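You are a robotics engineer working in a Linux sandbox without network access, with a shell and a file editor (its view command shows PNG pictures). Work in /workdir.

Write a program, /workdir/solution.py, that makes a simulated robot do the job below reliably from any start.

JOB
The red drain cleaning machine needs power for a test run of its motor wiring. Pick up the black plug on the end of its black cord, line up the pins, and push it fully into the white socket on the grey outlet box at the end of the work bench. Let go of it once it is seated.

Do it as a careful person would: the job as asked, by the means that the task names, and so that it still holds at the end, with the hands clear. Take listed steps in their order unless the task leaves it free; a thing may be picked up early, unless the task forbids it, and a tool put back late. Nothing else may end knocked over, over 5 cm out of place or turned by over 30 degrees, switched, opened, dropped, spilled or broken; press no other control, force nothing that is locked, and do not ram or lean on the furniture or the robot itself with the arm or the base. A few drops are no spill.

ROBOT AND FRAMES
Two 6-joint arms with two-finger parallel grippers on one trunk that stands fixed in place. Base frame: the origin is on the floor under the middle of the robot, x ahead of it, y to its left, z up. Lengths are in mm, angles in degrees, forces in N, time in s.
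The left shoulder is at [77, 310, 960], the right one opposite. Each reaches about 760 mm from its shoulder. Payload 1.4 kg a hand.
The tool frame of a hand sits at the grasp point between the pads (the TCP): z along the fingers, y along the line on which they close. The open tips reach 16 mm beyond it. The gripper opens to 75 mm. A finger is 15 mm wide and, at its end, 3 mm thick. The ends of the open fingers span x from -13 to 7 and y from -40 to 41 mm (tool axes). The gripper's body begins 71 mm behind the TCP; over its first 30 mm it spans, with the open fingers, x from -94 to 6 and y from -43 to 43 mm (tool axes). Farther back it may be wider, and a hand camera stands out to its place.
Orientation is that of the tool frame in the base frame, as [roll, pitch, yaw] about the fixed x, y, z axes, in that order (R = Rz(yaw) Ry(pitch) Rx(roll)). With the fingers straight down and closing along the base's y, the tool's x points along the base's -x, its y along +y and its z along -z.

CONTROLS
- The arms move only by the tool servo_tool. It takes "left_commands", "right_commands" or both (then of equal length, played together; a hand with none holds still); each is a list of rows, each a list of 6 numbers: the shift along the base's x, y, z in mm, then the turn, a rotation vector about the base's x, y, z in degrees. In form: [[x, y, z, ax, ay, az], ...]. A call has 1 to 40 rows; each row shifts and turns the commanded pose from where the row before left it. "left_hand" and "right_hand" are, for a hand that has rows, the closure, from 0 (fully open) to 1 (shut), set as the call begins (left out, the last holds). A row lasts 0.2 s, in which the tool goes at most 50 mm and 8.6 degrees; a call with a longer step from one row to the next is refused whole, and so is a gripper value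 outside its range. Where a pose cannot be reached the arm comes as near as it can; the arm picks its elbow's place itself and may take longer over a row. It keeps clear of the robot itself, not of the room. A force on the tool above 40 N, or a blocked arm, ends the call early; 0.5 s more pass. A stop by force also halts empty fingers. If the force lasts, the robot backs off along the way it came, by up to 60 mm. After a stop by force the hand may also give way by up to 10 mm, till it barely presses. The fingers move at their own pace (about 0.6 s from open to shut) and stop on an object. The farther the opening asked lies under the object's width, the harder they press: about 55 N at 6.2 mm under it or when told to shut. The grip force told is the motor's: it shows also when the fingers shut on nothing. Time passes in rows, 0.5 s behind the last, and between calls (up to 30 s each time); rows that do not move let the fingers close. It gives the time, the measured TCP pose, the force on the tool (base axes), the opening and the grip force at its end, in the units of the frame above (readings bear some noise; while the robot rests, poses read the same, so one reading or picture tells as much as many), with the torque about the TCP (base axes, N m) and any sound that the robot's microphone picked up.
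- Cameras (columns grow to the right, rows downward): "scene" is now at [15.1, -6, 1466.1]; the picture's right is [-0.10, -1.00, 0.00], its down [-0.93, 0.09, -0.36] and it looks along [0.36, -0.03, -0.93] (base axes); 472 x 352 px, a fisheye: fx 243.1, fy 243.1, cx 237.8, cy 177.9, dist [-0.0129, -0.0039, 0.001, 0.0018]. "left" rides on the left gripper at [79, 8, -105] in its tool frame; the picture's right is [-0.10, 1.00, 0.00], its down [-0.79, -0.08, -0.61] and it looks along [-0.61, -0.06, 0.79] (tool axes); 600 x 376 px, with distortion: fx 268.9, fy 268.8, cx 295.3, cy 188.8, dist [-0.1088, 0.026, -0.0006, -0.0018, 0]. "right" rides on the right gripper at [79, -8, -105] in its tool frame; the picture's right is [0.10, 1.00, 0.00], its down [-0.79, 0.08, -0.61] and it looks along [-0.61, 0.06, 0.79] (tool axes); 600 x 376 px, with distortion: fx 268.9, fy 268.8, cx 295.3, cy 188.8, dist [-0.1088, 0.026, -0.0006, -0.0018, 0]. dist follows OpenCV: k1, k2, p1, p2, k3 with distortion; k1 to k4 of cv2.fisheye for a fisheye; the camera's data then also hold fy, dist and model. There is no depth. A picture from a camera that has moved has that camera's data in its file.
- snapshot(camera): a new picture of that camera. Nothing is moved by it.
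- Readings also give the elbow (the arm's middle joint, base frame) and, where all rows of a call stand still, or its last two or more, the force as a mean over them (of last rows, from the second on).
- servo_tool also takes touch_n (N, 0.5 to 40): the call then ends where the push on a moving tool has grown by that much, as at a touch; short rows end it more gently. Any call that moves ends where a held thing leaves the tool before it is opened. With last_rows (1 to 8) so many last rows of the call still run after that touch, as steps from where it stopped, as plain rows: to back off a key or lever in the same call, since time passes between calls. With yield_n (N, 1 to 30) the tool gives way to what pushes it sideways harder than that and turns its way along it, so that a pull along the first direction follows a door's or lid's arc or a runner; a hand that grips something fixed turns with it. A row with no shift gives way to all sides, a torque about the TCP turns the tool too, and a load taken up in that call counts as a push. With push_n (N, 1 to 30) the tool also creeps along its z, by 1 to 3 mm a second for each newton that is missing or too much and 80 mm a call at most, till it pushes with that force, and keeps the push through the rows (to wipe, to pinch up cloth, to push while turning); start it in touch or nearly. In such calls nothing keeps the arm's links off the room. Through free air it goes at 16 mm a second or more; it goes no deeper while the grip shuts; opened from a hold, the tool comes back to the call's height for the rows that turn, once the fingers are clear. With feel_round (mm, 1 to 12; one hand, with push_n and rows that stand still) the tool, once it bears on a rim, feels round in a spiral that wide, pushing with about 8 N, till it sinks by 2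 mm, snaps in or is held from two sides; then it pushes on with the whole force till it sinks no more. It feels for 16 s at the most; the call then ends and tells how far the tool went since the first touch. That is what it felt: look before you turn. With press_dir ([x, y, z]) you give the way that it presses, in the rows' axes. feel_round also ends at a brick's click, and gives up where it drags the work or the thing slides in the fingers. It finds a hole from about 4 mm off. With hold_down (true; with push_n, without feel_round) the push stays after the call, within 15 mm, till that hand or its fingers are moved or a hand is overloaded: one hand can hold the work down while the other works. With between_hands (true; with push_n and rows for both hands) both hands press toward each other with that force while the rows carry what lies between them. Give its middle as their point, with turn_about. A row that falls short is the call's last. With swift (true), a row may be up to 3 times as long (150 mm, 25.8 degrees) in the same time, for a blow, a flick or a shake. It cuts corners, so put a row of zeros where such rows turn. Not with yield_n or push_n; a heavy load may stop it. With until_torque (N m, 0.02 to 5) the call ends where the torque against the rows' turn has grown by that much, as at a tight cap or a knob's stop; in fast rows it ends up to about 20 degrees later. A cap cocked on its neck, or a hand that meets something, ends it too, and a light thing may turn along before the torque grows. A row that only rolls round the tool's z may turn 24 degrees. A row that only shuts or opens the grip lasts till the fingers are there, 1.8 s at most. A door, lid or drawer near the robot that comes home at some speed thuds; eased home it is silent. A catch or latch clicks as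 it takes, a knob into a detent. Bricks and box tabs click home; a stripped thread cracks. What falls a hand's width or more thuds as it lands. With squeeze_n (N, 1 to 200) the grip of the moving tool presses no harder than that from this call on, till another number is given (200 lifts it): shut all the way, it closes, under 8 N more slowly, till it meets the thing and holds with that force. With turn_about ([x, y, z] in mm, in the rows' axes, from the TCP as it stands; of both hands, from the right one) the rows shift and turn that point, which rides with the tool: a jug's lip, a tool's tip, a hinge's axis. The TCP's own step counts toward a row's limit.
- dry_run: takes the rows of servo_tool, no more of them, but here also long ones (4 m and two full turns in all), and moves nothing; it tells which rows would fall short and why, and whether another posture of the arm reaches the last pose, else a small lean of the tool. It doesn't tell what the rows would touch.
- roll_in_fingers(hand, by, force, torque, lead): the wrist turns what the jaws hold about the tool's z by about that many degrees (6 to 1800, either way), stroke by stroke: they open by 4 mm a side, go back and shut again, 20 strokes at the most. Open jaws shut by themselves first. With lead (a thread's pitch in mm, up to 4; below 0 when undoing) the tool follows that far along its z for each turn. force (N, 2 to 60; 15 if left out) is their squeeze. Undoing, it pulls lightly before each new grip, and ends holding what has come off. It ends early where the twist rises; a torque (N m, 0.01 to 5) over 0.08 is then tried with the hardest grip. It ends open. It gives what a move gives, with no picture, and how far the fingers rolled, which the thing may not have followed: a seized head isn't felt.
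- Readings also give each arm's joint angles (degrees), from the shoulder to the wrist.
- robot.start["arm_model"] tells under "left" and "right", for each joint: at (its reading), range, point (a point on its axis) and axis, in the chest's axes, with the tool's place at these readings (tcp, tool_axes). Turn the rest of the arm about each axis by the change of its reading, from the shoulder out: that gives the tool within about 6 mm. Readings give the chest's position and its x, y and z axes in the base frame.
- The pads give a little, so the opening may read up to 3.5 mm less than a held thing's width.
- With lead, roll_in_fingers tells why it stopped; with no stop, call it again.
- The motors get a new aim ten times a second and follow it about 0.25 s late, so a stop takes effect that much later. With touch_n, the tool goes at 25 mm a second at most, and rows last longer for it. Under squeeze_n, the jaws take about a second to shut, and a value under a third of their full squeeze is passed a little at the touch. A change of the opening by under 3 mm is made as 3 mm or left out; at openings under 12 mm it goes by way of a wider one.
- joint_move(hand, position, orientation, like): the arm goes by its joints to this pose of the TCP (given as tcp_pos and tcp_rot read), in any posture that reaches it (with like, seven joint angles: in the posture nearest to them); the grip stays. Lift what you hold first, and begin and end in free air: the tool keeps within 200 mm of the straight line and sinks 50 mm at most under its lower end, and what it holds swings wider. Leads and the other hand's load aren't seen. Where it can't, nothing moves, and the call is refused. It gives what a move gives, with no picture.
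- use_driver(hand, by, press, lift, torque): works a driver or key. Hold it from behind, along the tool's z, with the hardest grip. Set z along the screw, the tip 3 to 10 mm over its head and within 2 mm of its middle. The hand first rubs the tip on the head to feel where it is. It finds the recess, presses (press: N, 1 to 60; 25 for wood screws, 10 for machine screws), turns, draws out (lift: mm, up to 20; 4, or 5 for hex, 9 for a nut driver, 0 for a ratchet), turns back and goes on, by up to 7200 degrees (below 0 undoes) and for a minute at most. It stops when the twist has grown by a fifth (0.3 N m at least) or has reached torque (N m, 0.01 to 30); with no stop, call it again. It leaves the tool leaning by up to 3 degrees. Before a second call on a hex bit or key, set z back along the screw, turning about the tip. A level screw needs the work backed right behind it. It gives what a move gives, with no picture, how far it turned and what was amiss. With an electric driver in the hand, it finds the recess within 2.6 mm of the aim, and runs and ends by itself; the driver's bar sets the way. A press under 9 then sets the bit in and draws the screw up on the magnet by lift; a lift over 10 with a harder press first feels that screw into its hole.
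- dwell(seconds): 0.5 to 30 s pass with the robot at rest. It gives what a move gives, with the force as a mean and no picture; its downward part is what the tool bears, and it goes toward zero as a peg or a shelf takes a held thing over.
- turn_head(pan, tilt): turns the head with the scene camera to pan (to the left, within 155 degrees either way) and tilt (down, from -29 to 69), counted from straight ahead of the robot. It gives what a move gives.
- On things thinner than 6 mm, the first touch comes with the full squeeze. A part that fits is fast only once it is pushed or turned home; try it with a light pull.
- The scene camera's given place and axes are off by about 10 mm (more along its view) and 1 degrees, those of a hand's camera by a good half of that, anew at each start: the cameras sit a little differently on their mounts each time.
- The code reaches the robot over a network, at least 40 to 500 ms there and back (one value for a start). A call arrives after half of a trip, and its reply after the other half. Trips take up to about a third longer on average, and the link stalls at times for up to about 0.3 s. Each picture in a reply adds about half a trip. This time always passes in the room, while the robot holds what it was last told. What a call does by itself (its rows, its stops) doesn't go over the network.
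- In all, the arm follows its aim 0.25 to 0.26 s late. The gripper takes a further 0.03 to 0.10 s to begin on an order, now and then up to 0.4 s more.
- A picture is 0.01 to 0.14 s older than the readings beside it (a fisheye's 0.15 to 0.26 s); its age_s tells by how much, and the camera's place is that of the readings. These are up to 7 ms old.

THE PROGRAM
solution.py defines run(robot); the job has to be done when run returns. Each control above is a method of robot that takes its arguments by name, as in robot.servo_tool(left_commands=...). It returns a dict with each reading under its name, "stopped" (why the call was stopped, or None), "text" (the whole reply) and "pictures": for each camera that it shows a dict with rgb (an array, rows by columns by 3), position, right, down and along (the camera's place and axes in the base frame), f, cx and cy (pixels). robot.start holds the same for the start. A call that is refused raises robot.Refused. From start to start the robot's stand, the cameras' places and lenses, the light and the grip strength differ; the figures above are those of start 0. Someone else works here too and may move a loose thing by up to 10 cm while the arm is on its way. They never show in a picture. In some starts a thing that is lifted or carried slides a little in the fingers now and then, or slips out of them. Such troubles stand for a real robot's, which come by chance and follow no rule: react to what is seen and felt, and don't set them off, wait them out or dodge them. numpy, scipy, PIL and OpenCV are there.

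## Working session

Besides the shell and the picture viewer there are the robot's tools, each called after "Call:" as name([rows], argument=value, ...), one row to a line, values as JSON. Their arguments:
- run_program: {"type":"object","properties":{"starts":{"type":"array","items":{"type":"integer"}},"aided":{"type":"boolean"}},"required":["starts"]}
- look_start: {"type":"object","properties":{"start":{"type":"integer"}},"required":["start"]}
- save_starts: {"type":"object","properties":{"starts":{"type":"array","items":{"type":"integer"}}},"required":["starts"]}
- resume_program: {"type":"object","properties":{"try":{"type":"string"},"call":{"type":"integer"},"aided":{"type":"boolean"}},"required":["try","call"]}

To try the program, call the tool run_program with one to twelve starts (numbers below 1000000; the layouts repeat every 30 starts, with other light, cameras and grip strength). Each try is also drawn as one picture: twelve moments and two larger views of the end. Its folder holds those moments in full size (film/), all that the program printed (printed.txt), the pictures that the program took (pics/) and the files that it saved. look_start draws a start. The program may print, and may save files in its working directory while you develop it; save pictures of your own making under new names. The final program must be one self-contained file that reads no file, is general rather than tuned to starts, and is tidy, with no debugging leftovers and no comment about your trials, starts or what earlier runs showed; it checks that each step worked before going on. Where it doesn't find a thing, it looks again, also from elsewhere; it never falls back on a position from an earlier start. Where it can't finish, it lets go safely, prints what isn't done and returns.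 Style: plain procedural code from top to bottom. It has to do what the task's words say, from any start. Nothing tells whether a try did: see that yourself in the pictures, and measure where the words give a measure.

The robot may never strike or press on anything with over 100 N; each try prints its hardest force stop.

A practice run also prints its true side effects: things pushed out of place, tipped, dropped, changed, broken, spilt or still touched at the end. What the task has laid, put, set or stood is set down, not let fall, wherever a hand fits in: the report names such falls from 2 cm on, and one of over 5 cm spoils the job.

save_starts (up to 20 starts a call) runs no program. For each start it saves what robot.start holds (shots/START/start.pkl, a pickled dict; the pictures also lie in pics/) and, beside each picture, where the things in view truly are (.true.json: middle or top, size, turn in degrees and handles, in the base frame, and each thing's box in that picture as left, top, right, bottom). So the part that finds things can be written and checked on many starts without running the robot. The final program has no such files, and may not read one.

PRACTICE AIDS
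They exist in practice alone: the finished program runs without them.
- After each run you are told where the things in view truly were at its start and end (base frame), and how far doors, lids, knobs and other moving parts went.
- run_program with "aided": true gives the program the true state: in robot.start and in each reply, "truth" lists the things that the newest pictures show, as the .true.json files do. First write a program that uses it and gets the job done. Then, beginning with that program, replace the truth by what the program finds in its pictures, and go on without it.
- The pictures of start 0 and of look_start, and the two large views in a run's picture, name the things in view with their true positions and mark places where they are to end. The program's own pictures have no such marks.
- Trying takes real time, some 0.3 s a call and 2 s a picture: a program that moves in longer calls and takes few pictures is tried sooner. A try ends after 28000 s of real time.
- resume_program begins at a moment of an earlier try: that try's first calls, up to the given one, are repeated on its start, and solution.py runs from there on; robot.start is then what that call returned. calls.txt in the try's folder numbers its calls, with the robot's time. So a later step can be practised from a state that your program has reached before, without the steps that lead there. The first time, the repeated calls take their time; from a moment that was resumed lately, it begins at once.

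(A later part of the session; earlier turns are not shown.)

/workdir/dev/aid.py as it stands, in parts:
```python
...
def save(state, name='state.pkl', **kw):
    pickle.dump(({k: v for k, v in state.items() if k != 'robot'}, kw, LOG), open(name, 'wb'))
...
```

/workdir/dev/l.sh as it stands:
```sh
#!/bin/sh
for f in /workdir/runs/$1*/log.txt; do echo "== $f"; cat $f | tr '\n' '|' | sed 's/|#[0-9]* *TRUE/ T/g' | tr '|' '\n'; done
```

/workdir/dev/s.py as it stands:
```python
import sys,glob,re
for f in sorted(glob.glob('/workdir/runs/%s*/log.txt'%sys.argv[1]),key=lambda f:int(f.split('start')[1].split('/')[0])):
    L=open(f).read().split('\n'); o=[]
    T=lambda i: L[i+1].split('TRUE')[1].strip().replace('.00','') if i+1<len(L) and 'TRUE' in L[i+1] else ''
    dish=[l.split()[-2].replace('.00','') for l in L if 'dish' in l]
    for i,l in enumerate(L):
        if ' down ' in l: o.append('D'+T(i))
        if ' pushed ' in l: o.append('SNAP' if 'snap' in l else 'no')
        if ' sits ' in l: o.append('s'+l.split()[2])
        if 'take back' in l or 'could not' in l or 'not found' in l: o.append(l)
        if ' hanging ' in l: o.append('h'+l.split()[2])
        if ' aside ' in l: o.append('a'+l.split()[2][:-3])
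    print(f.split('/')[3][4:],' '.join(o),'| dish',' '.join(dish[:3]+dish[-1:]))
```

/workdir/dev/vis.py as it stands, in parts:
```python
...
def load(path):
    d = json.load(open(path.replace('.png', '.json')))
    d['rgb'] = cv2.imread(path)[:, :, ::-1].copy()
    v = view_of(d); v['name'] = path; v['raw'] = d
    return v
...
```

View /workdir/pics/t110.png

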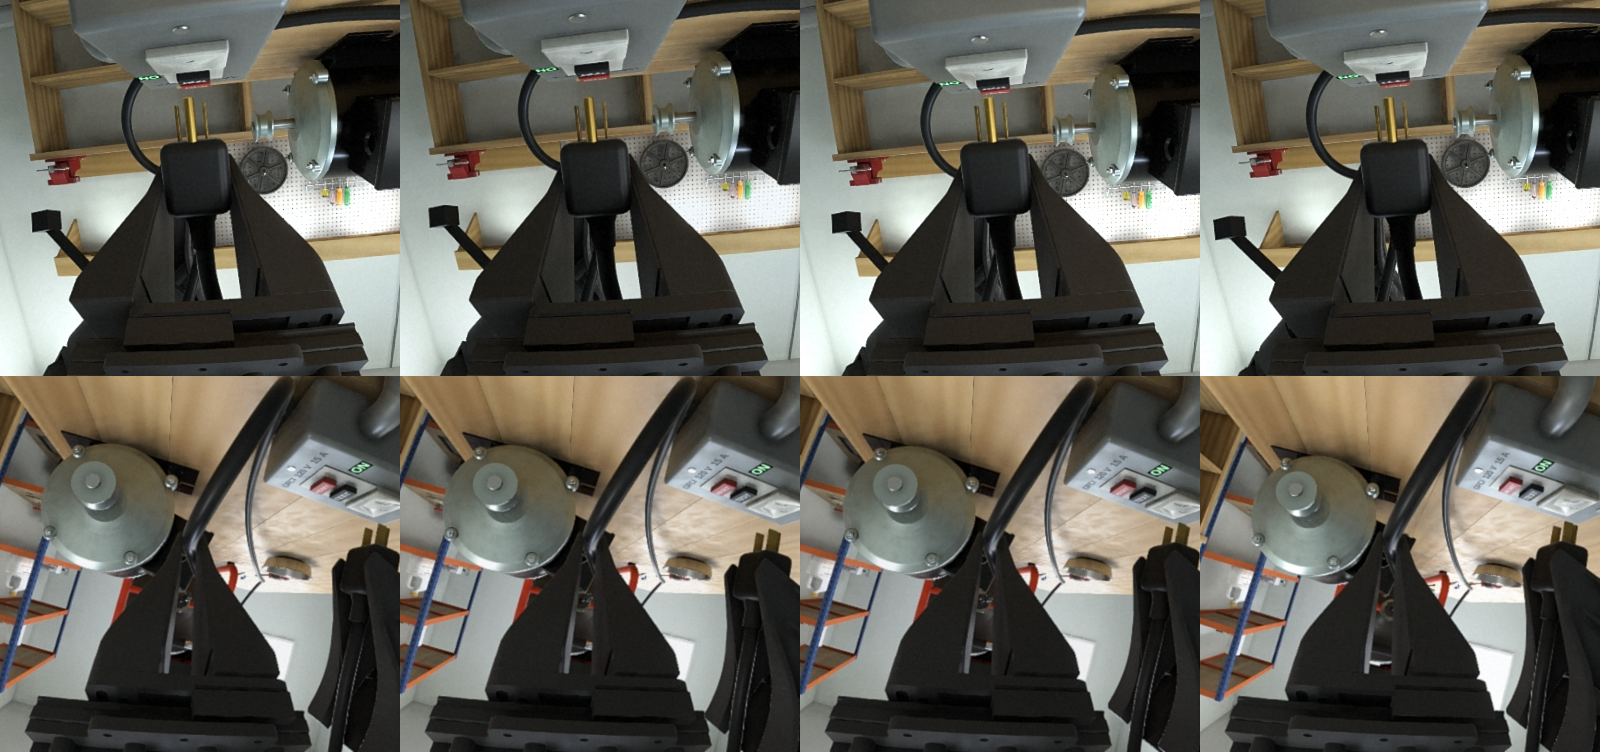

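Call:
run_program(starts=[112,113,114,115,116,117,118,119,120,121,122,123], aided=true)

```text
start 112: the program ran to its end; ended at 139 s after 76 calls; force stops 0; side effects: none; picture: runs/042_start112/film.png
truly, at the start (base frame, mm): machine plug middle [605.0, 117.0, 772.0], turned 135.0 degrees; bench outlet middle [549.0, -94.0, 806.0], turned -135.0 degrees; outlet test button middle [569.0, -114.0, 808.0], slid to -0.0 (shut 0.0, open 2.0); outlet reset button middle [581.0, -125.0, 808.0], slid to -0.0 (shut 0.0, open 2.0)
truly, at the end (base frame, mm): machine plug middle [549.0, -94.0, 834.0], turned -134.0 degrees; bench outlet middle [549.0, -94.0, 806.0], turned -135.0 degrees
truly, parts that move: outlet test button slides from 0 (shut) to 2 (open) mm: -0 at the start, -0 to 0.7 on the way, -0 at the end; outlet reset button slides from 0 (shut) to 2 (open) mm: -0 at the start, -0 to -0 on the way, -0 at the end; new motor pulley turns from 0 (shut) to 360 (open) degrees: 0 at the start, 0 to 0 on the way, 0 at the end; new motor hose barb turns from 0 (shut) to 3 (open) degrees: -0 at the start, -0 to -0 on the way, -0 at the end; new motor reset button slides from 0 (shut) to 3 (open) mm: -0 at the start, -0 to -0 on the way, -0 at the end; new motor direction switch turns from -24 (shut) to 24 (open) degrees: -0 at the start, -0 to -0 on the way, -0 at the end; new motor cord locknut turns from 0 (shut) to 3 (open) degrees: 0 at the start, 0 to 0 on the way, 0 at the end
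The plug is seated in the socket.

start 113: the program ran to its end; ended at 107 s after 76 calls; force stops 0; side effects: none; picture: runs/042_start113/film.png
truly, at the start (base frame, mm): machine plug middle [570.0, 82.0, 772.0], turned 135.0 degrees; bench outlet middle [514.0, -129.0, 806.0], turned -135.0 degrees; outlet test button middle [534.0, -149.0, 808.0], slid to -0.0 (shut 0.0, open 2.0); outlet reset button middle [545.0, -161.0, 808.0], slid to -0.0 (shut 0.0, open 2.0)
truly, at the end (base frame, mm): machine plug middle [514.0, -129.0, 834.0], turned -135.0 degrees; bench outlet middle [514.0, -129.0, 806.0], turned -135.0 degrees; outlet reset button middle [545.0, -161.0, 808.0], slid to -0.0 (shut 0.0, open 2.0); outlet test button middle [534.0, -149.0, 808.0], slid to -0.0 (shut 0.0, open 2.0)
truly, parts that move: outlet test button slides from 0 (shut) to 2 (open) mm: -0 at the start, -0 to -0 on the way, -0 at the end; outlet reset button slides from 0 (shut) to 2 (open) mm: -0 at the start, -0 to -0 on the way, -0 at the end; new motor pulley turns from 0 (shut) to 360 (open) degrees: 0 at the start, 0 to 0 on the way, 0 at the end; new motor hose barb turns from 0 (shut) to 3 (open) degrees: -0 at the start, -0 to -0 on the way, -0 at the end; new motor direction switch turns from -24 (shut) to 24 (open) degrees: -0 at the start, -0 to -0 on the way, -0 at the end; new motor reset button slides from 0 (shut) to 3 (open) mm: -0 at the start, -0 to -0 on the way, -0 at the end; new motor cord locknut turns from 0 (shut) to 3 (open) degrees: 0 at the start, 0 to 0 on the way, 0 at the end
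The plug is seated in the socket.

start 114: the program ran to its end; ended at 116 s after 74 calls; force stops 0; side effects: none; picture: runs/042_start114/film.png
truly, at the start (base frame, mm): machine plug middle [605.0, 118.0, 772.0], turned 135.0 degrees; bench outlet middle [549.0, -94.0, 806.0], turned -135.0 degrees; outlet test button middle [569.0, -114.0, 808.0], slid to -0.0 (shut 0.0, open 2.0); outlet reset button middle [581.0, -125.0, 808.0], slid to -0.0 (shut 0.0, open 2.0)
truly, at the end (base frame, mm): machine plug middle [549.0, -94.0, 834.0], turned -132.0 degrees; bench outlet middle [549.0, -94.0, 806.0], turned -135.0 degrees; outlet reset button middle [581.0, -125.0, 808.0], slid to -0.0 (shut 0.0, open 2.0); outlet test button middle [569.0, -114.0, 808.0], slid to -0.0 (shut 0.0, open 2.0)
truly, parts that move: outlet test button slides from 0 (shut) to 2 (open) mm: -0 at the start, -0 to -0 on the way, -0 at the end; outlet reset button slides from 0 (shut) to 2 (open) mm: -0 at the start, -0 to -0 on the way, -0 at the end; new motor pulley turns from 0 (shut) to 360 (open) degrees: 0 at the start, 0 to 0 on the way, 0 at the end; new motor hose barb turns from 0 (shut) to 3 (open) degrees: -0 at the start, -0 to -0 on the way, -0 at the end; new motor reset button slides from 0 (shut) to 3 (open) mm: -0 at the start, -0 to -0 on the way, -0 at the end; new motor direction switch turns from -24 (shut) to 24 (open) degrees: -0 at the start, -0 to -0 on the way, -0 at the end; new motor cord locknut turns from 0 (shut) to 3 (open) degrees: 0 at the start, 0 to 0 on the way, 0 at the end
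The plug is seated in the socket.

start 115: the program ran to its end; ended at 117 s after 75 calls; force stops 0; side effects: none; picture: runs/042_start115/film.png
truly, at the start (base frame, mm): machine plug middle [605.0, 117.0, 772.0], turned 135.0 degrees; bench outlet middle [549.0, -94.0, 806.0], turned -135.0 degrees; outlet test button middle [569.0, -114.0, 808.0], slid to -0.0 (shut 0.0, open 2.0); outlet reset button middle [581.0, -125.0, 808.0], slid to -0.0 (shut 0.0, open 2.0)
truly, at the end (base frame, mm): machine plug middle [549.0, -94.0, 834.0], turned -136.0 degrees; bench outlet middle [549.0, -94.0, 806.0], turned -135.0 degrees; outlet reset button middle [581.0, -125.0, 808.0], slid to -0.0 (shut 0.0, open 2.0); outlet test button middle [569.0, -114.0, 808.0], slid to -0.0 (shut 0.0, open 2.0)
truly, parts that move: outlet test button slides from 0 (shut) to 2 (open) mm: -0 at the start, -0 to -0 on the way, -0 at the end; outlet reset button slides from 0 (shut) to 2 (open) mm: -0 at the start, -0 to -0 on the way, -0 at the end; new motor pulley turns from 0 (shut) to 360 (open) degrees: 0 at the start, 0 to 0 on the way, 0 at the end; new motor hose barb turns from 0 (shut) to 3 (open) degrees: -0 at the start, -0 to -0 on the way, -0 at the end; new motor reset button slides from 0 (shut) to 3 (open) mm: -0 at the start, -0 to -0 on the way, -0 at the end; new motor direction switch turns from -24 (shut) to 24 (open) degrees: -0 at the start, -0 to -0 on the way, -0 at the end; new motor cord locknut turns from 0 (shut) to 3 (open) degrees: 0 at the start, 0 to 0 on the way, 0 at the end
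The plug is seated in the socket.

start 116: the program ran to its end; ended at 112 s after 83 calls; force stops 0; side effects: none; picture: runs/042_start116/film.png
truly, at the start (base frame, mm): machine plug middle [605.0, 118.0, 772.0], turned 135.0 degrees; bench outlet middle [549.0, -94.0, 806.0], turned -135.0 degrees; outlet test button middle [569.0, -114.0, 808.0], slid to -0.0 (shut 0.0, open 2.0); outlet reset button middle [581.0, -125.0, 808.0], slid to -0.0 (shut 0.0, open 2.0)
truly, at the end (base frame, mm): machine plug middle [549.0, -94.0, 834.0], turned -136.0 degrees; bench outlet middle [549.0, -94.0, 806.0], turned -135.0 degrees; outlet reset button middle [581.0, -125.0, 808.0], slid to -0.0 (shut 0.0, open 2.0); outlet test button middle [569.0, -114.0, 808.0], slid to -0.0 (shut 0.0, open 2.0)
truly, parts that move: outlet test button slides from 0 (shut) to 2 (open) mm: -0 at the start, -0 to -0 on the way, -0 at the end; outlet reset button slides from 0 (shut) to 2 (open) mm: -0 at the start, -0 to -0 on the way, -0 at the end; new motor pulley turns from 0 (shut) to 360 (open) degrees: 0 at the start, 0 to 0 on the way, 0 at the end; new motor hose barb turns from 0 (shut) to 3 (open) degrees: -0 at the start, -0 to -0 on the way, -0 at the end; new motor direction switch turns from -24 (shut) to 24 (open) degrees: -0 at the start, -0 to -0 on the way, -0 at the end; new motor reset button slides from 0 (shut) to 3 (open) mm: -0 at the start, -0 to -0 on the way, -0 at the end; new motor cord locknut turns from 0 (shut) to 3 (open) degrees: 0 at the start, 0 to 0 on the way, 0 at the end
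The plug is seated in the socket.

start 117: the program ran to its end; ended at 132 s after 83 calls; force stops 0; side effects: none; picture: runs/042_start117/film.png
truly, at the start (base frame, mm): machine plug middle [605.0, 117.0, 772.0], turned 135.0 degrees; bench outlet middle [549.0, -94.0, 806.0], turned -135.0 degrees; outlet test button middle [569.0, -114.0, 808.0], slid to -0.0 (shut 0.0, open 2.0); outlet reset button middle [581.0, -125.0, 808.0], slid to -0.0 (shut 0.0, open 2.0)
truly, at the end (base frame, mm): machine plug middle [549.0, -94.0, 834.0], turned -134.0 degrees; bench outlet middle [549.0, -94.0, 806.0], turned -135.0 degrees
truly, parts that move: outlet test button slides from 0 (shut) to 2 (open) mm: -0 at the start, -0 to -0 on the way, -0 at the end; outlet reset button slides from 0 (shut) to 2 (open) mm: -0 at the start, -0 to -0 on the way, -0 at the end; new motor pulley turns from 0 (shut) to 360 (open) degrees: 0 at the start, 0 to 0 on the way, 0 at the end; new motor hose barb turns from 0 (shut) to 3 (open) degrees: -0 at the start, -0 to -0 on the way, -0 at the end; new motor reset button slides from 0 (shut) to 3 (open) mm: -0 at the start, -0 to -0 on the way, -0 at the end; new motor direction switch turns from -24 (shut) to 24 (open) degrees: -0 at the start, -0 to -0 on the way, -0 at the end; new motor cord locknut turns from 0 (shut) to 3 (open) degrees: 0 at the start, 0 to 0 on the way, 0 at the end
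The plug is seated in the socket.

start 118: the program ran to its end; ended at 120 s after 78 calls; force stops 0; side effects: none; picture: runs/042_start118/film.png
truly, at the start (base frame, mm): machine plug middle [605.0, 118.0, 772.0], turned 135.0 degrees; bench outlet middle [549.0, -94.0, 806.0], turned -135.0 degrees; outlet test button middle [569.0, -114.0, 808.0], slid to -0.0 (shut 0.0, open 2.0); outlet reset button middle [581.0, -125.0, 808.0], slid to -0.0 (shut 0.0, open 2.0)
truly, at the end (base frame, mm): machine plug middle [549.0, -94.0, 834.0], turned -133.0 degrees; bench outlet middle [549.0, -94.0, 806.0], turned -135.0 degrees; outlet reset button middle [581.0, -125.0, 808.0], slid to -0.0 (shut 0.0, open 2.0); outlet test button middle [569.0, -114.0, 808.0], slid to -0.0 (shut 0.0, open 2.0)
truly, parts that move: outlet test button slides from 0 (shut) to 2 (open) mm: -0 at the start, -0 to -0 on the way, -0 at the end; outlet reset button slides from 0 (shut) to 2 (open) mm: -0 at the start, -0 to -0 on the way, -0 at the end; new motor pulley turns from 0 (shut) to 360 (open) degrees: 0 at the start, 0 to 0 on the way, 0 at the end; new motor hose barb turns from 0 (shut) to 3 (open) degrees: -0 at the start, -0 to -0 on the way, -0 at the end; new motor direction switch turns from -24 (shut) to 24 (open) degrees: -0 at the start, -0 to -0 on the way, -0 at the end; new motor reset button slides from 0 (shut) to 3 (open) mm: -0 at the start, -0 to -0 on the way, -0 at the end; new motor cord locknut turns from 0 (shut) to 3 (open) degrees: 0 at the start, 0 to 0 on the way, 0 at the end
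The plug is seated in the socket.

start 119: the program ran to its end; ended at 117 s after 78 calls; force stops 0; side effects: none; picture: runs/042_start119/film.png
truly, at the start (base frame, mm): machine plug middle [605.0, 118.0, 772.0], turned 135.0 degrees; bench outlet middle [549.0, -94.0, 806.0], turned -135.0 degrees; outlet test button middle [569.0, -114.0, 808.0], slid to -0.0 (shut 0.0, open 2.0); outlet reset button middle [581.0, -125.0, 808.0], slid to -0.0 (shut 0.0, open 2.0)
truly, at the end (base frame, mm): machine plug middle [549.0, -94.0, 834.0], turned -136.0 degrees; bench outlet middle [549.0, -94.0, 806.0], turned -135.0 degrees; outlet test button middle [569.0, -114.0, 808.0], slid to -0.0 (shut 0.0, open 2.0); outlet reset button middle [581.0, -125.0, 808.0], slid to -0.0 (shut 0.0, open 2.0)
truly, parts that move: outlet test button slides from 0 (shut) to 2 (open) mm: -0 at the start, -0 to -0 on the way, -0 at the end; outlet reset button slides from 0 (shut) to 2 (open) mm: -0 at the start, -0 to -0 on the way, -0 at the end; new motor pulley turns from 0 (shut) to 360 (open) degrees: 0 at the start, 0 to 0 on the way, 0 at the end; new motor hose barb turns from 0 (shut) to 3 (open) degrees: -0 at the start, -0 to -0 on the way, -0 at the end; new motor reset button slides from 0 (shut) to 3 (open) mm: -0 at the start, -0 to -0 on the way, -0 at the end; new motor cord locknut turns from 0 (shut) to 3 (open) degrees: 0 at the start, 0 to 0 on the way, 0 at the end; new motor direction switch turns from -24 (shut) to 24 (open) degrees: -0 at the start, -0 to -0 on the way, -0 at the end
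The plug is seated in the socket.

start 120: the program ran to its end; ended at 145 s after 84 calls; force stops 0; side effects: none; picture: runs/042_start120/film.png
truly, at the start (base frame, mm): machine plug middle [641.0, 82.0, 772.0], turned 135.0 degrees; bench outlet middle [585.0, -129.0, 806.0], turned -135.0 degrees; outlet test button middle [605.0, -149.0, 808.0], slid to -0.0 (shut 0.0, open 2.0); outlet reset button middle [616.0, -160.0, 808.0], slid to -0.0 (shut 0.0, open 2.0)
truly, at the end (base frame, mm): machine plug middle [585.0, -129.0, 834.0], turned -136.0 degrees; bench outlet middle [585.0, -129.0, 806.0], turned -135.0 degrees; outlet test button middle [605.0, -149.0, 808.0], slid to -0.0 (shut 0.0, open 2.0)
truly, parts that move: outlet test button slides from 0 (shut) to 2 (open) mm: -0 at the start, -0 to -0 on the way, -0 at the end; outlet reset button slides from 0 (shut) to 2 (open) mm: -0 at the start, -0 to -0 on the way, -0 at the end; new motor pulley turns from 0 (shut) to 360 (open) degrees: 0 at the start, 0 to 0 on the way, 0 at the end; new motor hose barb turns from 0 (shut) to 3 (open) degrees: -0 at the start, -0 to -0 on the way, -0 at the end; new motor reset button slides from 0 (shut) to 3 (open) mm: -0 at the start, -0 to -0 on the way, -0 at the end; new motor cord locknut turns from 0 (shut) to 3 (open) degrees: 0 at the start, 0 to 0 on the way, 0 at the end
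The plug is seated in the socket.

start 121: the program ran to its end; ended at 189 s after 111 calls; force stops 0; side effects: none; picture: runs/042_start121/film.png
truly, at the start (base frame, mm): machine plug middle [535.0, 117.0, 772.0], turned 135.0 degrees; bench outlet middle [479.0, -94.0, 806.0], turned -135.0 degrees; outlet test button middle [499.0, -114.0, 808.0], slid to -0.0 (shut 0.0, open 2.0); outlet reset button middle [510.0, -125.0, 808.0], slid to -0.0 (shut 0.0, open 2.0)
truly, at the end (base frame, mm): machine plug middle [479.0, -94.0, 834.0], turned -134.0 degrees; bench outlet middle [479.0, -94.0, 806.0], turned -135.0 degrees; machine cord middle [586.0, 170.0, 907.0]; outlet reset button middle [510.0, -125.0, 808.0], slid to -0.0 (shut 0.0, open 2.0); outlet test button middle [499.0, -114.0, 808.0], slid to -0.0 (shut 0.0, open 2.0); steel parts dish middle [685.0, 311.0, 777.0], turned -136.0 degrees
truly, parts that move: outlet test button slides from 0 (shut) to 2 (open) mm: -0 at the start, -0 to -0 on the way, -0 at the end; outlet reset button slides from 0 (shut) to 2 (open) mm: -0 at the start, -0 to -0 on the way, -0 at the end; new motor pulley turns from 0 (shut) to 360 (open) degrees: 0 at the start, 0 to 0 on the way, 0 at the end; new motor hose barb turns from 0 (shut) to 3 (open) degrees: -0 at the start, -0 to -0 on the way, -0 at the end; new motor cord locknut turns from 0 (shut) to 3 (open) degrees: 0 at the start, 0 to 0 on the way, 0 at the end; new motor direction switch turns from -24 (shut) to 24 (open) degrees: -0 at the start, -0 to -0 on the way, -0 at the end
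The plug is seated in the socket.

start 122: the program ran to its end; ended at 110 s after 78 calls; force stops 0; side effects: none; picture: runs/042_start122/film.png
truly, at the start (base frame, mm): machine plug middle [570.0, 82.0, 772.0], turned 135.0 degrees; bench outlet middle [514.0, -129.0, 806.0], turned -135.0 degrees; outlet test button middle [534.0, -149.0, 808.0], slid to -0.0 (shut 0.0, open 2.0); outlet reset button middle [545.0, -160.0, 808.0], slid to -0.0 (shut 0.0, open 2.0)
truly, at the end (base frame, mm): machine plug middle [514.0, -129.0, 834.0], turned -132.0 degrees; bench outlet middle [514.0, -129.0, 806.0], turned -135.0 degrees; outlet reset button middle [545.0, -160.0, 808.0], slid to -0.0 (shut 0.0, open 2.0); outlet test button middle [534.0, -149.0, 808.0], slid to -0.0 (shut 0.0, open 2.0)
truly, parts that move: outlet test button slides from 0 (shut) to 2 (open) mm: -0 at the start, -0 to -0 on the way, -0 at the end; outlet reset button slides from 0 (shut) to 2 (open) mm: -0 at the start, -0 to -0 on the way, -0 at the end; new motor pulley turns from 0 (shut) to 360 (open) degrees: 0 at the start, 0 to 0 on the way, 0 at the end; new motor direction switch turns from -24 (shut) to 24 (open) degrees: -0 at the start, -0 to -0 on the way, -0 at the end; new motor reset button slides from 0 (shut) to 3 (open) mm: -0 at the start, -0 to -0 on the way, -0 at the end; new motor cord locknut turns from 0 (shut) to 3 (open) degrees: 0 at the start, 0 to 0 on the way, 0 at the end; new motor hose barb turns from 0 (shut) to 3 (open) degrees: -0 at the start, -0 to -0 on the way, -0 at the end
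The plug is seated in the socket.

start 123: the program ran to its end; ended at 110 s after 74 calls; force stops 0; side effects: none; picture: runs/042_start123/film.png
truly, at the start (base frame, mm): machine plug middle [605.0, 118.0, 772.0], turned 135.0 degrees; bench outlet middle [549.0, -94.0, 806.0], turned -135.0 degrees; outlet test button middle [569.0, -114.0, 808.0], slid to -0.0 (shut 0.0, open 2.0); outlet reset button middle [581.0, -125.0, 808.0], slid to -0.0 (shut 0.0, open 2.0)
truly, at the end (base frame, mm): machine plug middle [549.0, -94.0, 834.0], turned -137.0 degrees; bench outlet middle [549.0, -94.0, 806.0], turned -135.0 degrees
truly, parts that move: outlet test button slides from 0 (shut) to 2 (open) mm: -0 at the start, -0 to -0 on the way, -0 at the end; outlet reset button slides from 0 (shut) to 2 (open) mm: -0 at the start, -0 to -0 on the way, -0 at the end; new motor pulley turns from 0 (shut) to 360 (open) degrees: 0 at the start, 0 to 0 on the way, 0 at the end; new motor hose barb turns from 0 (shut) to 3 (open) degrees: -0 at the start, -0 to -0 on the way, -0 at the end; new motor reset button slides from 0 (shut) to 3 (open) mm: -0 at the start, -0 to -0 on the way, -0 at the end; new motor direction switch turns from -24 (shut) to 24 (open) degrees: -0 at the start, -0 to -0 on the way, -0 at the end; new motor cord locknut turns from 0 (shut) to 3 (open) degrees: 0 at the start, 0 to 0 on the way, 0 at the end
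The plug is seated in the socket.
```

```bash
cd /workdir; python3 dev/s.py 042
```

```text
start112 a-7 h0.92 D[-0.7,-0.7,-2.0] -134 1 SNAP s0.67 s0.72 | dish -135 -135 -135
start113 a-4 h0.88 D[0.7,-0.7,-2.0] -135 1 SNAP s0.62 s0.78 | dish -135 -135 -135
start114 a-4 h0.79 D[-0.0,-1.4,-2.0] -132 2 SNAP s0.65 s0.61 | dish -133 -133 -133
start115 a-5 h0.90 D[-0.7,0.7,-2.0] -136 1 SNAP s0.81 s0.78 | dish -136 -136 -136
start116 a-7 h0.73 D[-0.7,0.7,-2.0] -136 2 SNAP s0.67 s0.62 | dish -134 -134 -134
start117 a-8 h0.87 h0.95 D[-0.7,-0.7,-2.0] -134 1 SNAP s0.71 s0.69 | dish -135 -135 -135
start118 a-1 h0.76 D[-0.7,-0.7,-2.0] -133 0 SNAP s0.64 s0.63 | dish -134 -134 -134
start119 a-6 h0.86 h0.95 D[-0.7,-0.7,-2.0] -136 1 SNAP s0.73 s0.74 | dish -135 -135 -135
start120 a-4 h0.84 h0.92 h0.93 D[0.0,0.0,-2.0] -136 1 SNAP s0.81 s0.84 | dish -133 -133 -133
start121 a-6 #16 the cord could not be picked up 75.10 0.00 a-3 h0.63 D[-0.7,-0.7,-2.0] -133 2 SNAP s0.72 s0.70 | dish -136 -136 -136
start122 a-8 h0.80 D[0.7,-0.7,-2.0] -132 2 SNAP s0.62 s0.72 | dish -135 -135 -135
start123 a-7 h0.84 D[-0.0,-1.4,-2.0] -137 1 SNAP s0.61 s0.58 | dish -135 -135 -135
```

```bash
cd /workdir; for s in 112 121; do sh dev/l.sh 042_start$s | grep -v "dish" | cut -c1-170 | head -$([ $s = 112 ] && echo 50 || echo 14); done; grep -l "to 0\.[0-9] on the way" -r runs --include=*.txt | head; sed -n 30,76p runs/042_start112/calls.txt | tr '\n' ';'
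```

```text
== /workdir/runs/042_start112/log.txt
#10 bench plug 0 90 0.83 [20.6,1.8,-1.9] T  [-188.8,109.6,62.0] 135.00 90
#13 aside -7.00 0.52
#16 cord 8.30 T  [-189.5,108.9,62.0] 133.00 90
#21 hanging 0.92 [-84.1,-27.9,52.9] [-7.2,39.8,17.9] 17.34
#23 approach 90 0.90 [-180.3,83.7,-215.1] [-0.5,39.6,0.7] T  [-184.6,108.2,-208.0] -134.00 44
#25 approach 40 0.95 [-175.0,83.2,-215.7] [2.7,39.5,1.7] T  [-184.6,108.2,-208.0] -134.00 44
#28 approach 12 0.95 [-173.9,83.7,-217.2] [4.0,39.9,1.9] T  [-184.6,108.2,-207.0] -134.00 44 T 29.20 [-185.3,107.5,-204.0] -135.00 44
#33 held 0.88 [-0.1,-1.4,-1.0] [0.3,-0.2,1.0] -8.29
#39   box 0.71 [-7.2,-26.1,-13.0] [1.6,-3.4,1.1]
#44 held 0.89 [-0.5,-2.2,0.7] [-0.2,-0.2,0.9] -6.74
#44   box 0.73 [1.2,1.0,-1.5] [0.4,0.8,-0.7]
#45   box 0.59 [-0.9,2.4,5.1] [0.9,2.4,-3.9]
#45   side 0.92 [1.5,0.0,-50.3] [-0.6,-0.8,1.9] -> [1.3,3.5,-50.0] [-0.9,-0.8,1.9] T  [0.0,1.4,-50.0] -135.00 2
#49 held 0.88 [-0.0,-2.6,0.8] [-0.3,-0.1,0.9] -6.62
#49   box 0.69 [-0.3,3.9,0.5] [-0.2,-0.1,-0.3]
#50   box 0.61 [0.4,0.2,-0.3] [0.0,-0.0,0.0]
#50   side 0.67 [0.2,-4.9,-38.2] [1.0,0.0,1.1] -> [0.1,-2.5,-37.7] [1.3,0.0,1.1] T  [-0.7,-3.5,-38.0] -134.00 0
#54 held 0.92 [-0.5,-2.7,0.6] [0.3,-0.1,0.9] -6.76
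#54   box 0.72 [0.3,2.3,0.7] [-0.0,-0.1,0.1]
#55   box 0.63 [-0.1,0.1,0.0] [-0.0,0.0,-0.0]
#55   side 0.67 [0.4,-1.5,-35.2] [-0.2,0.4,1.1] -> [0.3,0.9,-35.1] [-0.2,0.4,1.1] T  [-0.7,-0.7,-35.0] -134.00 2
#59   box 0.59 [-1.2,1.6,1.0] [0.0,-0.2,-0.5]
#59   side 0.93 [1.2,1.2,-4.8] [-0.3,0.1,1.2] -> [1.2,-0.3,-6.4] [-0.3,0.1,1.2] T  [0.0,0.0,-5.0] -134.00 2
#61 down pos [-311.8,-463.2,-841.4] rot [1.7,-3.0,1.7] F [-2.6,0.5,-2.7]   T  [-0.7,-0.7,-2.0] -134.00 1
#62 pushed pos [-311.8,-463.4,-839.5] rot [1.7,-3.1,1.7] F [-1.8,7.7,-4.3]  ['heard: snap'] T  [-0.7,-0.7,0.0] -134.00 1
#63 pulled pos [-312.5,-463.6,-841.4] rot [2.1,-3.2,1.7] F [-2.0,5.8,-0.3]   T  [-0.7,-0.7,0.0] -134.00 0
#68   box 0.71 [-5.9,1.3,-2.6] [0.1,-0.3,-0.4]
#68 sits 0.67 [-0.2,-0.1,-0.1] 0.34
#74   box 0.69 [0.2,0.2,-0.0] [0.1,-0.1,0.0]
#74 sits 0.72 [-0.0,-0.2,-0.4] 0.11 T end [0.0,0.0,0.0] -134.00 0
== /workdir/runs/042_start121/log.txt
#10 bench plug 0 90 0.84 [-5.0,-16.1,3.7] T  [-188.8,109.6,62.0] 135.00 90
#13 aside -6.00 0.55
#16 cord 0.00 T  [-188.8,109.6,62.0] 134.00 90
#16 the cord could not be picked up 75.10 0.00 T  [-188.8,109.6,62.0] 134.00 90
#25 bench plug 0 90 0.82 [-4.4,-18.3,4.5] T  [-188.8,109.6,62.0] 134.00 90
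#29 aside -3.00 0.57
#31 cord 7.80 T  [-189.5,110.3,62.0] 133.00 90
#36 hanging 0.63 [-34.6,-36.0,147.6] [-0.8,67.5,4.9] 40.33
#38 approach 90 0.67 [-125.2,89.1,-125.3] [14.8,66.0,-9.1] T  [-168.3,113.1,-90.0] -122.00 70
#40 approach 40 0.89 [-121.3,91.5,-125.7] [16.9,67.0,-10.1] T  [-167.6,111.0,-90.0] -123.00 70
#43 approach 12 0.81 [-119.8,91.0,-124.6] [19.2,67.6,-9.9] T  [-166.2,109.6,-88.0] -123.00 70 T 29.40 [-164.8,111.0,-91.0] -126.00 71
#50 held 0.67 [-3.1,-3.6,1.3] [-1.4,1.0,2.5] -6.36
#57   box 0.64 [29.1,-10.0,-20.7] [6.0,1.8,1.0]
30 58.5 s servo_tool;31 60.9 s servo_tool;32 61.3 s snapshot;33 61.9 s snapshot;34 65.3 s servo_tool;35 67.9 s servo_tool;36 70.8 s servo_tool;37 73.3 s servo_tool;38 73.8 s snapshot;39 74.3 s snapshot;40 77.8 s servo_tool;41 79.6 s servo_tool;42 80.9 s servo_tool;43 82.2 s servo_tool;44 82.5 s snapshot;45 83.7 s snapshot;46 86.0 s servo_tool;47 87.3 s servo_tool;48 88.7 s servo_tool;49 89.2 s snapshot;50 90.2 s snapshot;51 92.3 s servo_tool;52 93.7 s servo_tool;53 95.1 s servo_tool;54 95.5 s snapshot;55 96.6 s snapshot;56 99.2 s servo_tool;57 100.7 s servo_tool;58 102.1 s servo_tool;59 102.6 s snapshot;60 104.8 s servo_tool;61 106.1 s servo_tool;62 110.8 s servo_tool;63 113.1 s servo_tool;64 115.2 s servo_tool;65 117.3 s servo_tool;66 119.8 s servo_tool;67 121.6 s servo_tool;68 122.1 s snapshot;69 124.3 s servo_tool;70 126.7 s servo_tool;71 128.9 s servo_tool;72 131.7 s servo_tool;73 133.0 s servo_tool;74 133.4 s snapshot;75 138.1 s servo_tool;76 138.5 s snapshot;
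```

View /workdir/runs/042_start112/film.png

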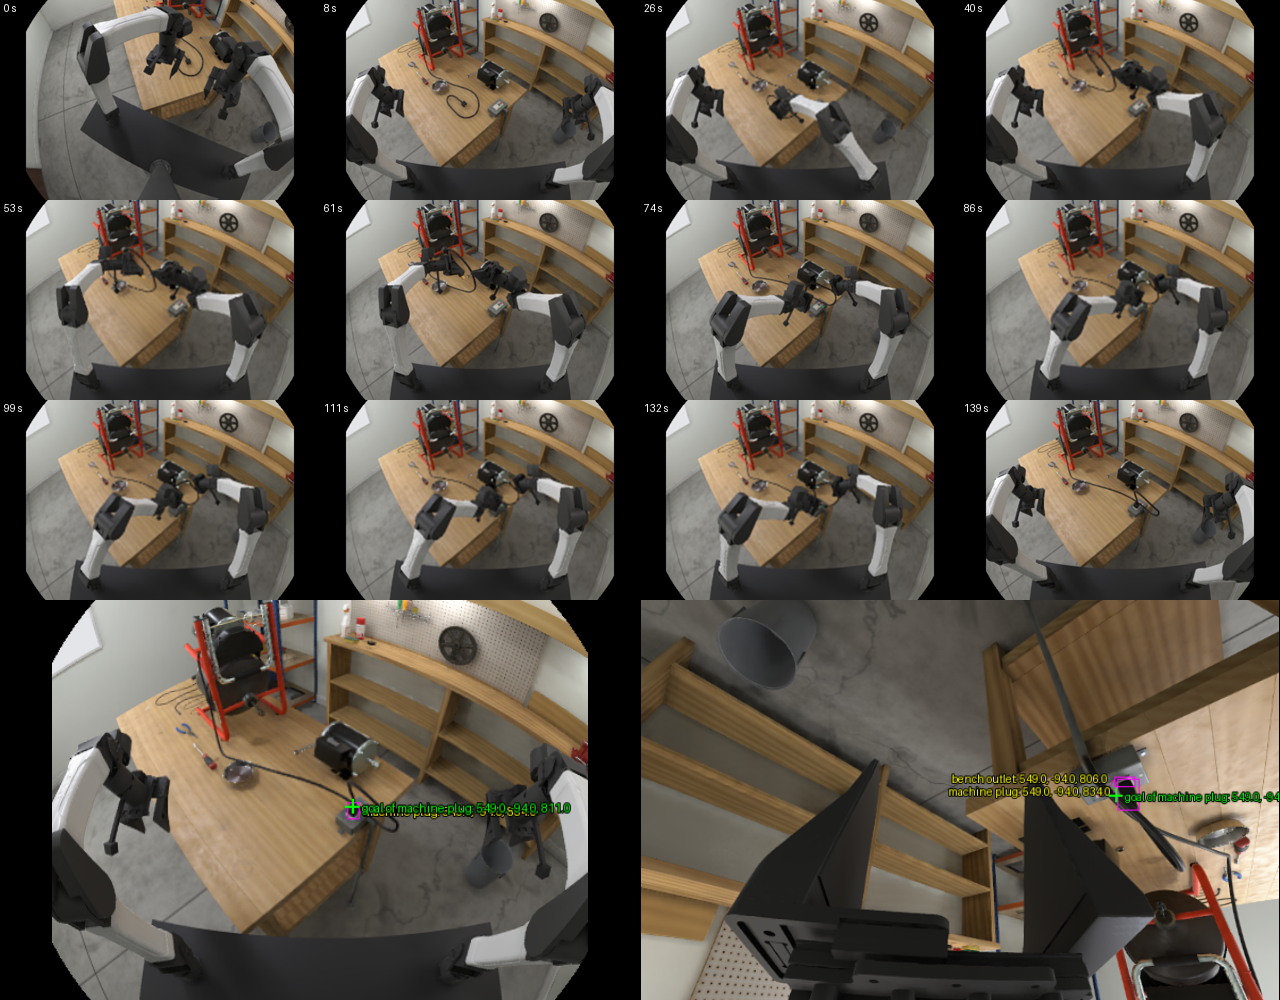

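```bash
cd /workdir; ls runs/042_start112/pics | grep png | tr '\n' ' '; ls runs/042_start112/film; python3 - <<'E'
from PIL import Image
import glob,os
d='runs/042_start112/pics/'
fs=sorted(glob.glob(d+'*.png'))
sel=[f for f in fs if int(os.path.basename(f)[:3])>=44]
print(sel)
W=Image.new('RGB',(1800,3*376))
pick=[sel[0],sel[1],sel[3],sel[5],sel[8],sel[-2]]
pick=[f for f in sel if 'scene' in f][:1]+[f for f in sel if 'left' in f][:1]+[f for f in sel if 'right' in f][:4]+[f for f in sel if 'left' in f][-2:]+[sel[-1]]
for i,f in enumerate(pick):
    im=Image.open(f)
    if 'scene' in f: im=im.crop((170,90,370,215)).resize((600,376),Image.LANCZOS)
    W.paste(im,((i%3)*600,(i//3)*376))
W.save('pics/t112.png'); print(pick)
E
```

```text
000_left.png 000_right.png 000_scene.png 002_left.png 003_right.png 007_scene.png 012_right.png 016_right.png 027_left.png 030_left.png 032_left.png 036_left.png 041_scene.png 042_left.png 049_scene.png 050_left.png 056_left.png 057_right.png 062_left.png 063_right.png 068_left.png 069_right.png 074_right.png 086_left.png 094_left.png 096_scene.png 00_0s.png
01_8s.png
02_26s.png
03_40s.png
04_53s.png
05_61s.png
06_74s.png
07_86s.png
08_99s.png
09_111s.png
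10_132s.png
11_139s.png
['runs/042_start112/pics/049_scene.png', 'runs/042_start112/pics/050_left.png', 'runs/042_start112/pics/056_left.png', 'runs/042_start112/pics/057_right.png', 'runs/042_start112/pics/062_left.png', 'runs/042_start112/pics/063_right.png', 'runs/042_start112/pics/068_left.png', 'runs/042_start112/pics/069_right.png', 'runs/042_start112/pics/074_right.png', 'runs/042_start112/pics/086_left.png', 'runs/042_start112/pics/094_left.png', 'runs/042_start112/pics/096_scene.png']
['runs/042_start112/pics/049_scene.png', 'runs/042_start112/pics/050_left.png', 'runs/042_start112/pics/057_right.png', 'runs/042_start112/pics/063_right.png', 'runs/042_start112/pics/069_right.png', 'runs/042_start112/pics/074_right.png', 'runs/042_start112/pics/086_left.png', 'runs/042_start112/pics/094_left.png', 'runs/042_start112/pics/096_scene.png']
```

View /workdir/pics/t112.png

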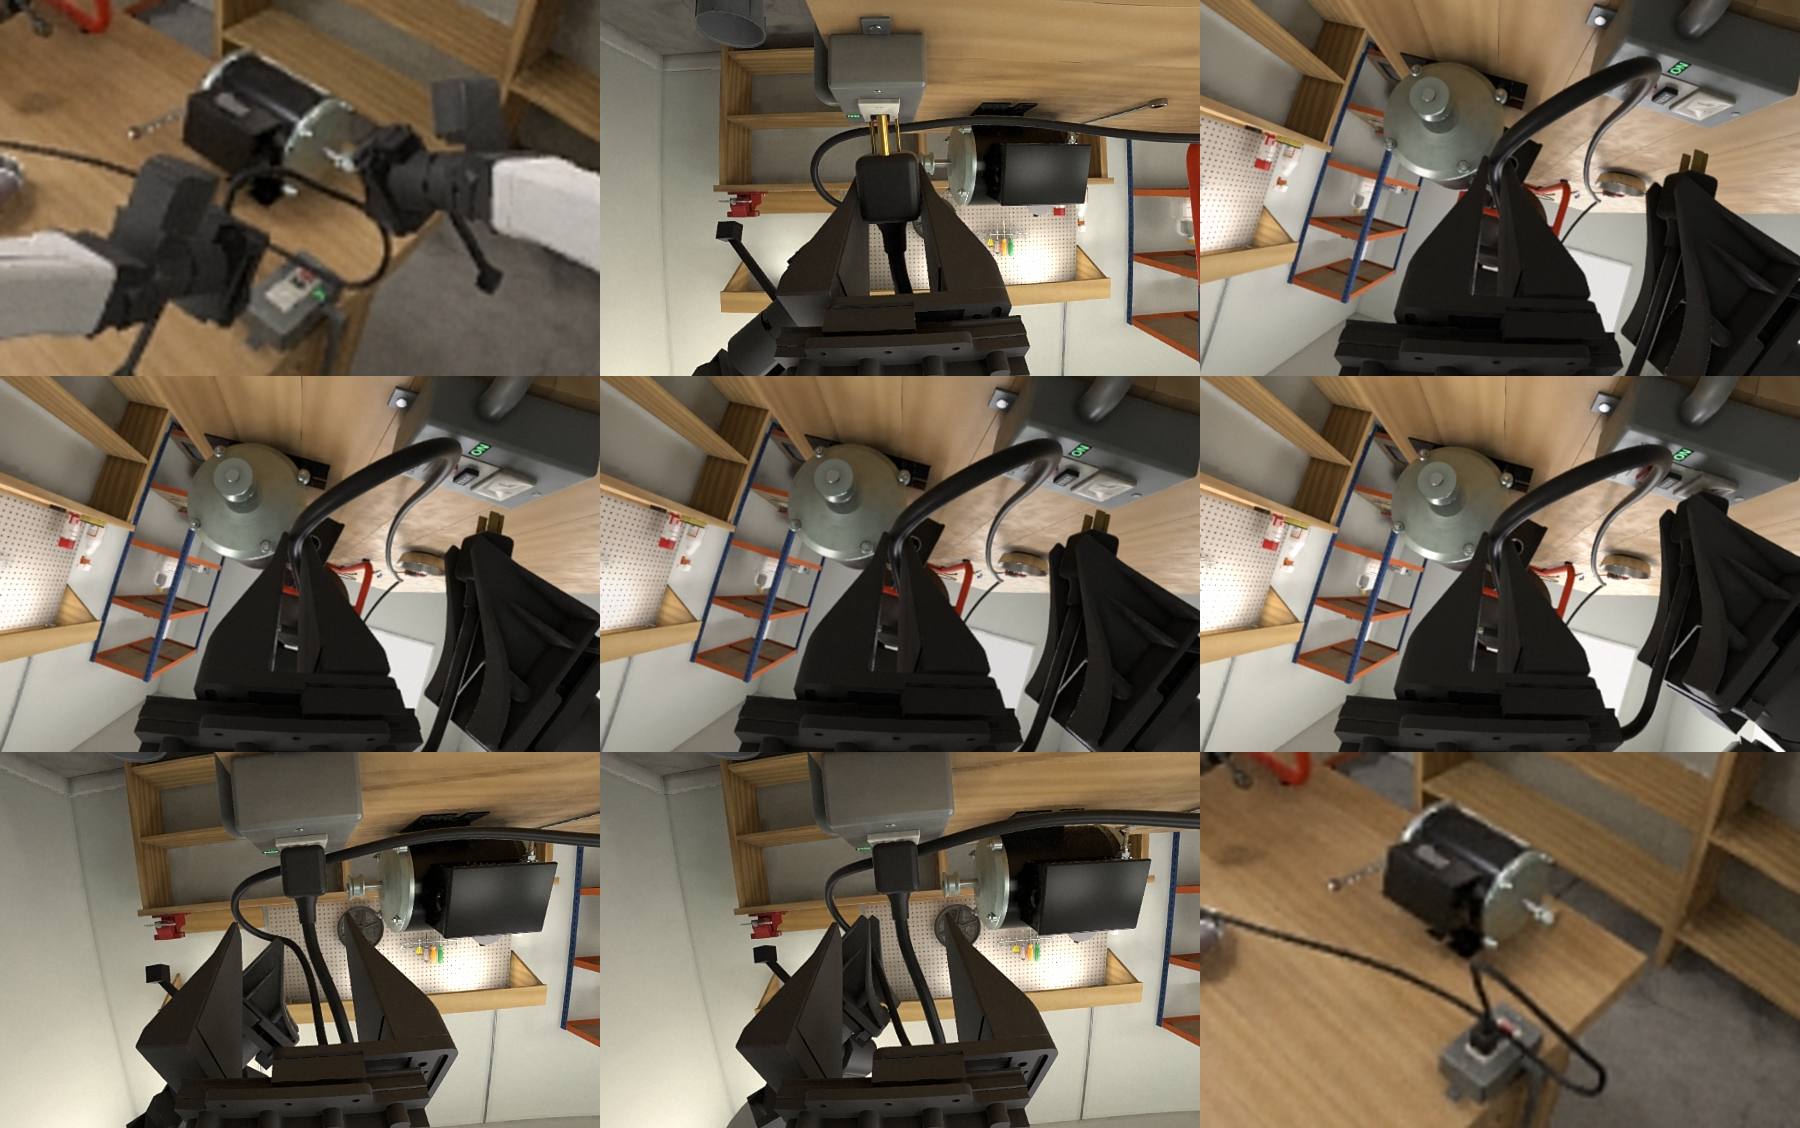

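```bash
cd /workdir; cat > dev/ends.py <<'E'
import sys,glob,os,json,numpy as np
from PIL import Image,ImageDraw
src=''.join(open(f).read() for f in ['/workdir/src/a_head.py','/workdir/src/c_cam.py']); exec(src)
tiles=[]
for pre in sys.argv[2:]:
    for d in sorted(glob.glob('/workdir/runs/%s*'%pre)):
        f=sorted(glob.glob(d+'/film/*.png'))[-1]
        im=Image.open(f).convert('RGB'); a=np.array(im).astype(int)
        s=im.size[0]/472
        t=im.crop((int(205*s),int(120*s),int(345*s),int(230*s))).resize((252,198),Image.LANCZOS)
        ImageDraw.Draw(t).text((2,2),os.path.basename(d),fill=(255,255,0)); tiles.append(t)
n=7 if len(tiles)>12 else 4; W=Image.new('RGB',(252*n,198*((len(tiles)+n-1)//n)))
for i,t in enumerate(tiles): W.paste(t,((i%n)*252,(i//n)*198))
W.save(sys.argv[1])
E
python3 dev/ends.py pics/ends.png 039 040 042 041; python3 - <<'E'
import json,glob,numpy as np
seen={}
for f in glob.glob('/workdir/shots/*/*.true.json')+glob.glob('/workdir/shots/*/pics/*.true.json')+glob.glob('/workdir/runs/03*/pics/*.true.json'):
    T=json.load(open(f)); T=T if isinstance(T,list) else T.get('things',T)
    o=[t for t in T if t['name']=='bench outlet']
    if not o: continue
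    for t in T:
        d=np.array(t.get('centre',t.get('middle',[0,0,0])))-o[0].get('centre',o[0].get('middle'))
        seen[t['name']]=(np.round([-(d[0]+d[1])*.7071,(d[1]-d[0])*.7071,-d[2]]).tolist(),t.get('size'))
for k,v in seen.items(): print(k,v)
E
```

```text
machine plug ([-190.0, 110.0, 34.0], [30.0, 24.0, 52.0])
bench outlet ([-0.0, 0.0, -0.0], [33.0, 27.0, 5.0])
outlet test button ([-0.0, -28.0, -2.0], None)
outlet reset button ([-1.0, -45.0, -2.0], None)
new motor cord locknut ([-154.0, -122.0, -53.0], None)
new motor pulley ([-74.0, -209.0, -29.0], None)
new motor box cover ([-207.0, -98.0, -56.0], [119.0, 80.0, 7.0])
```

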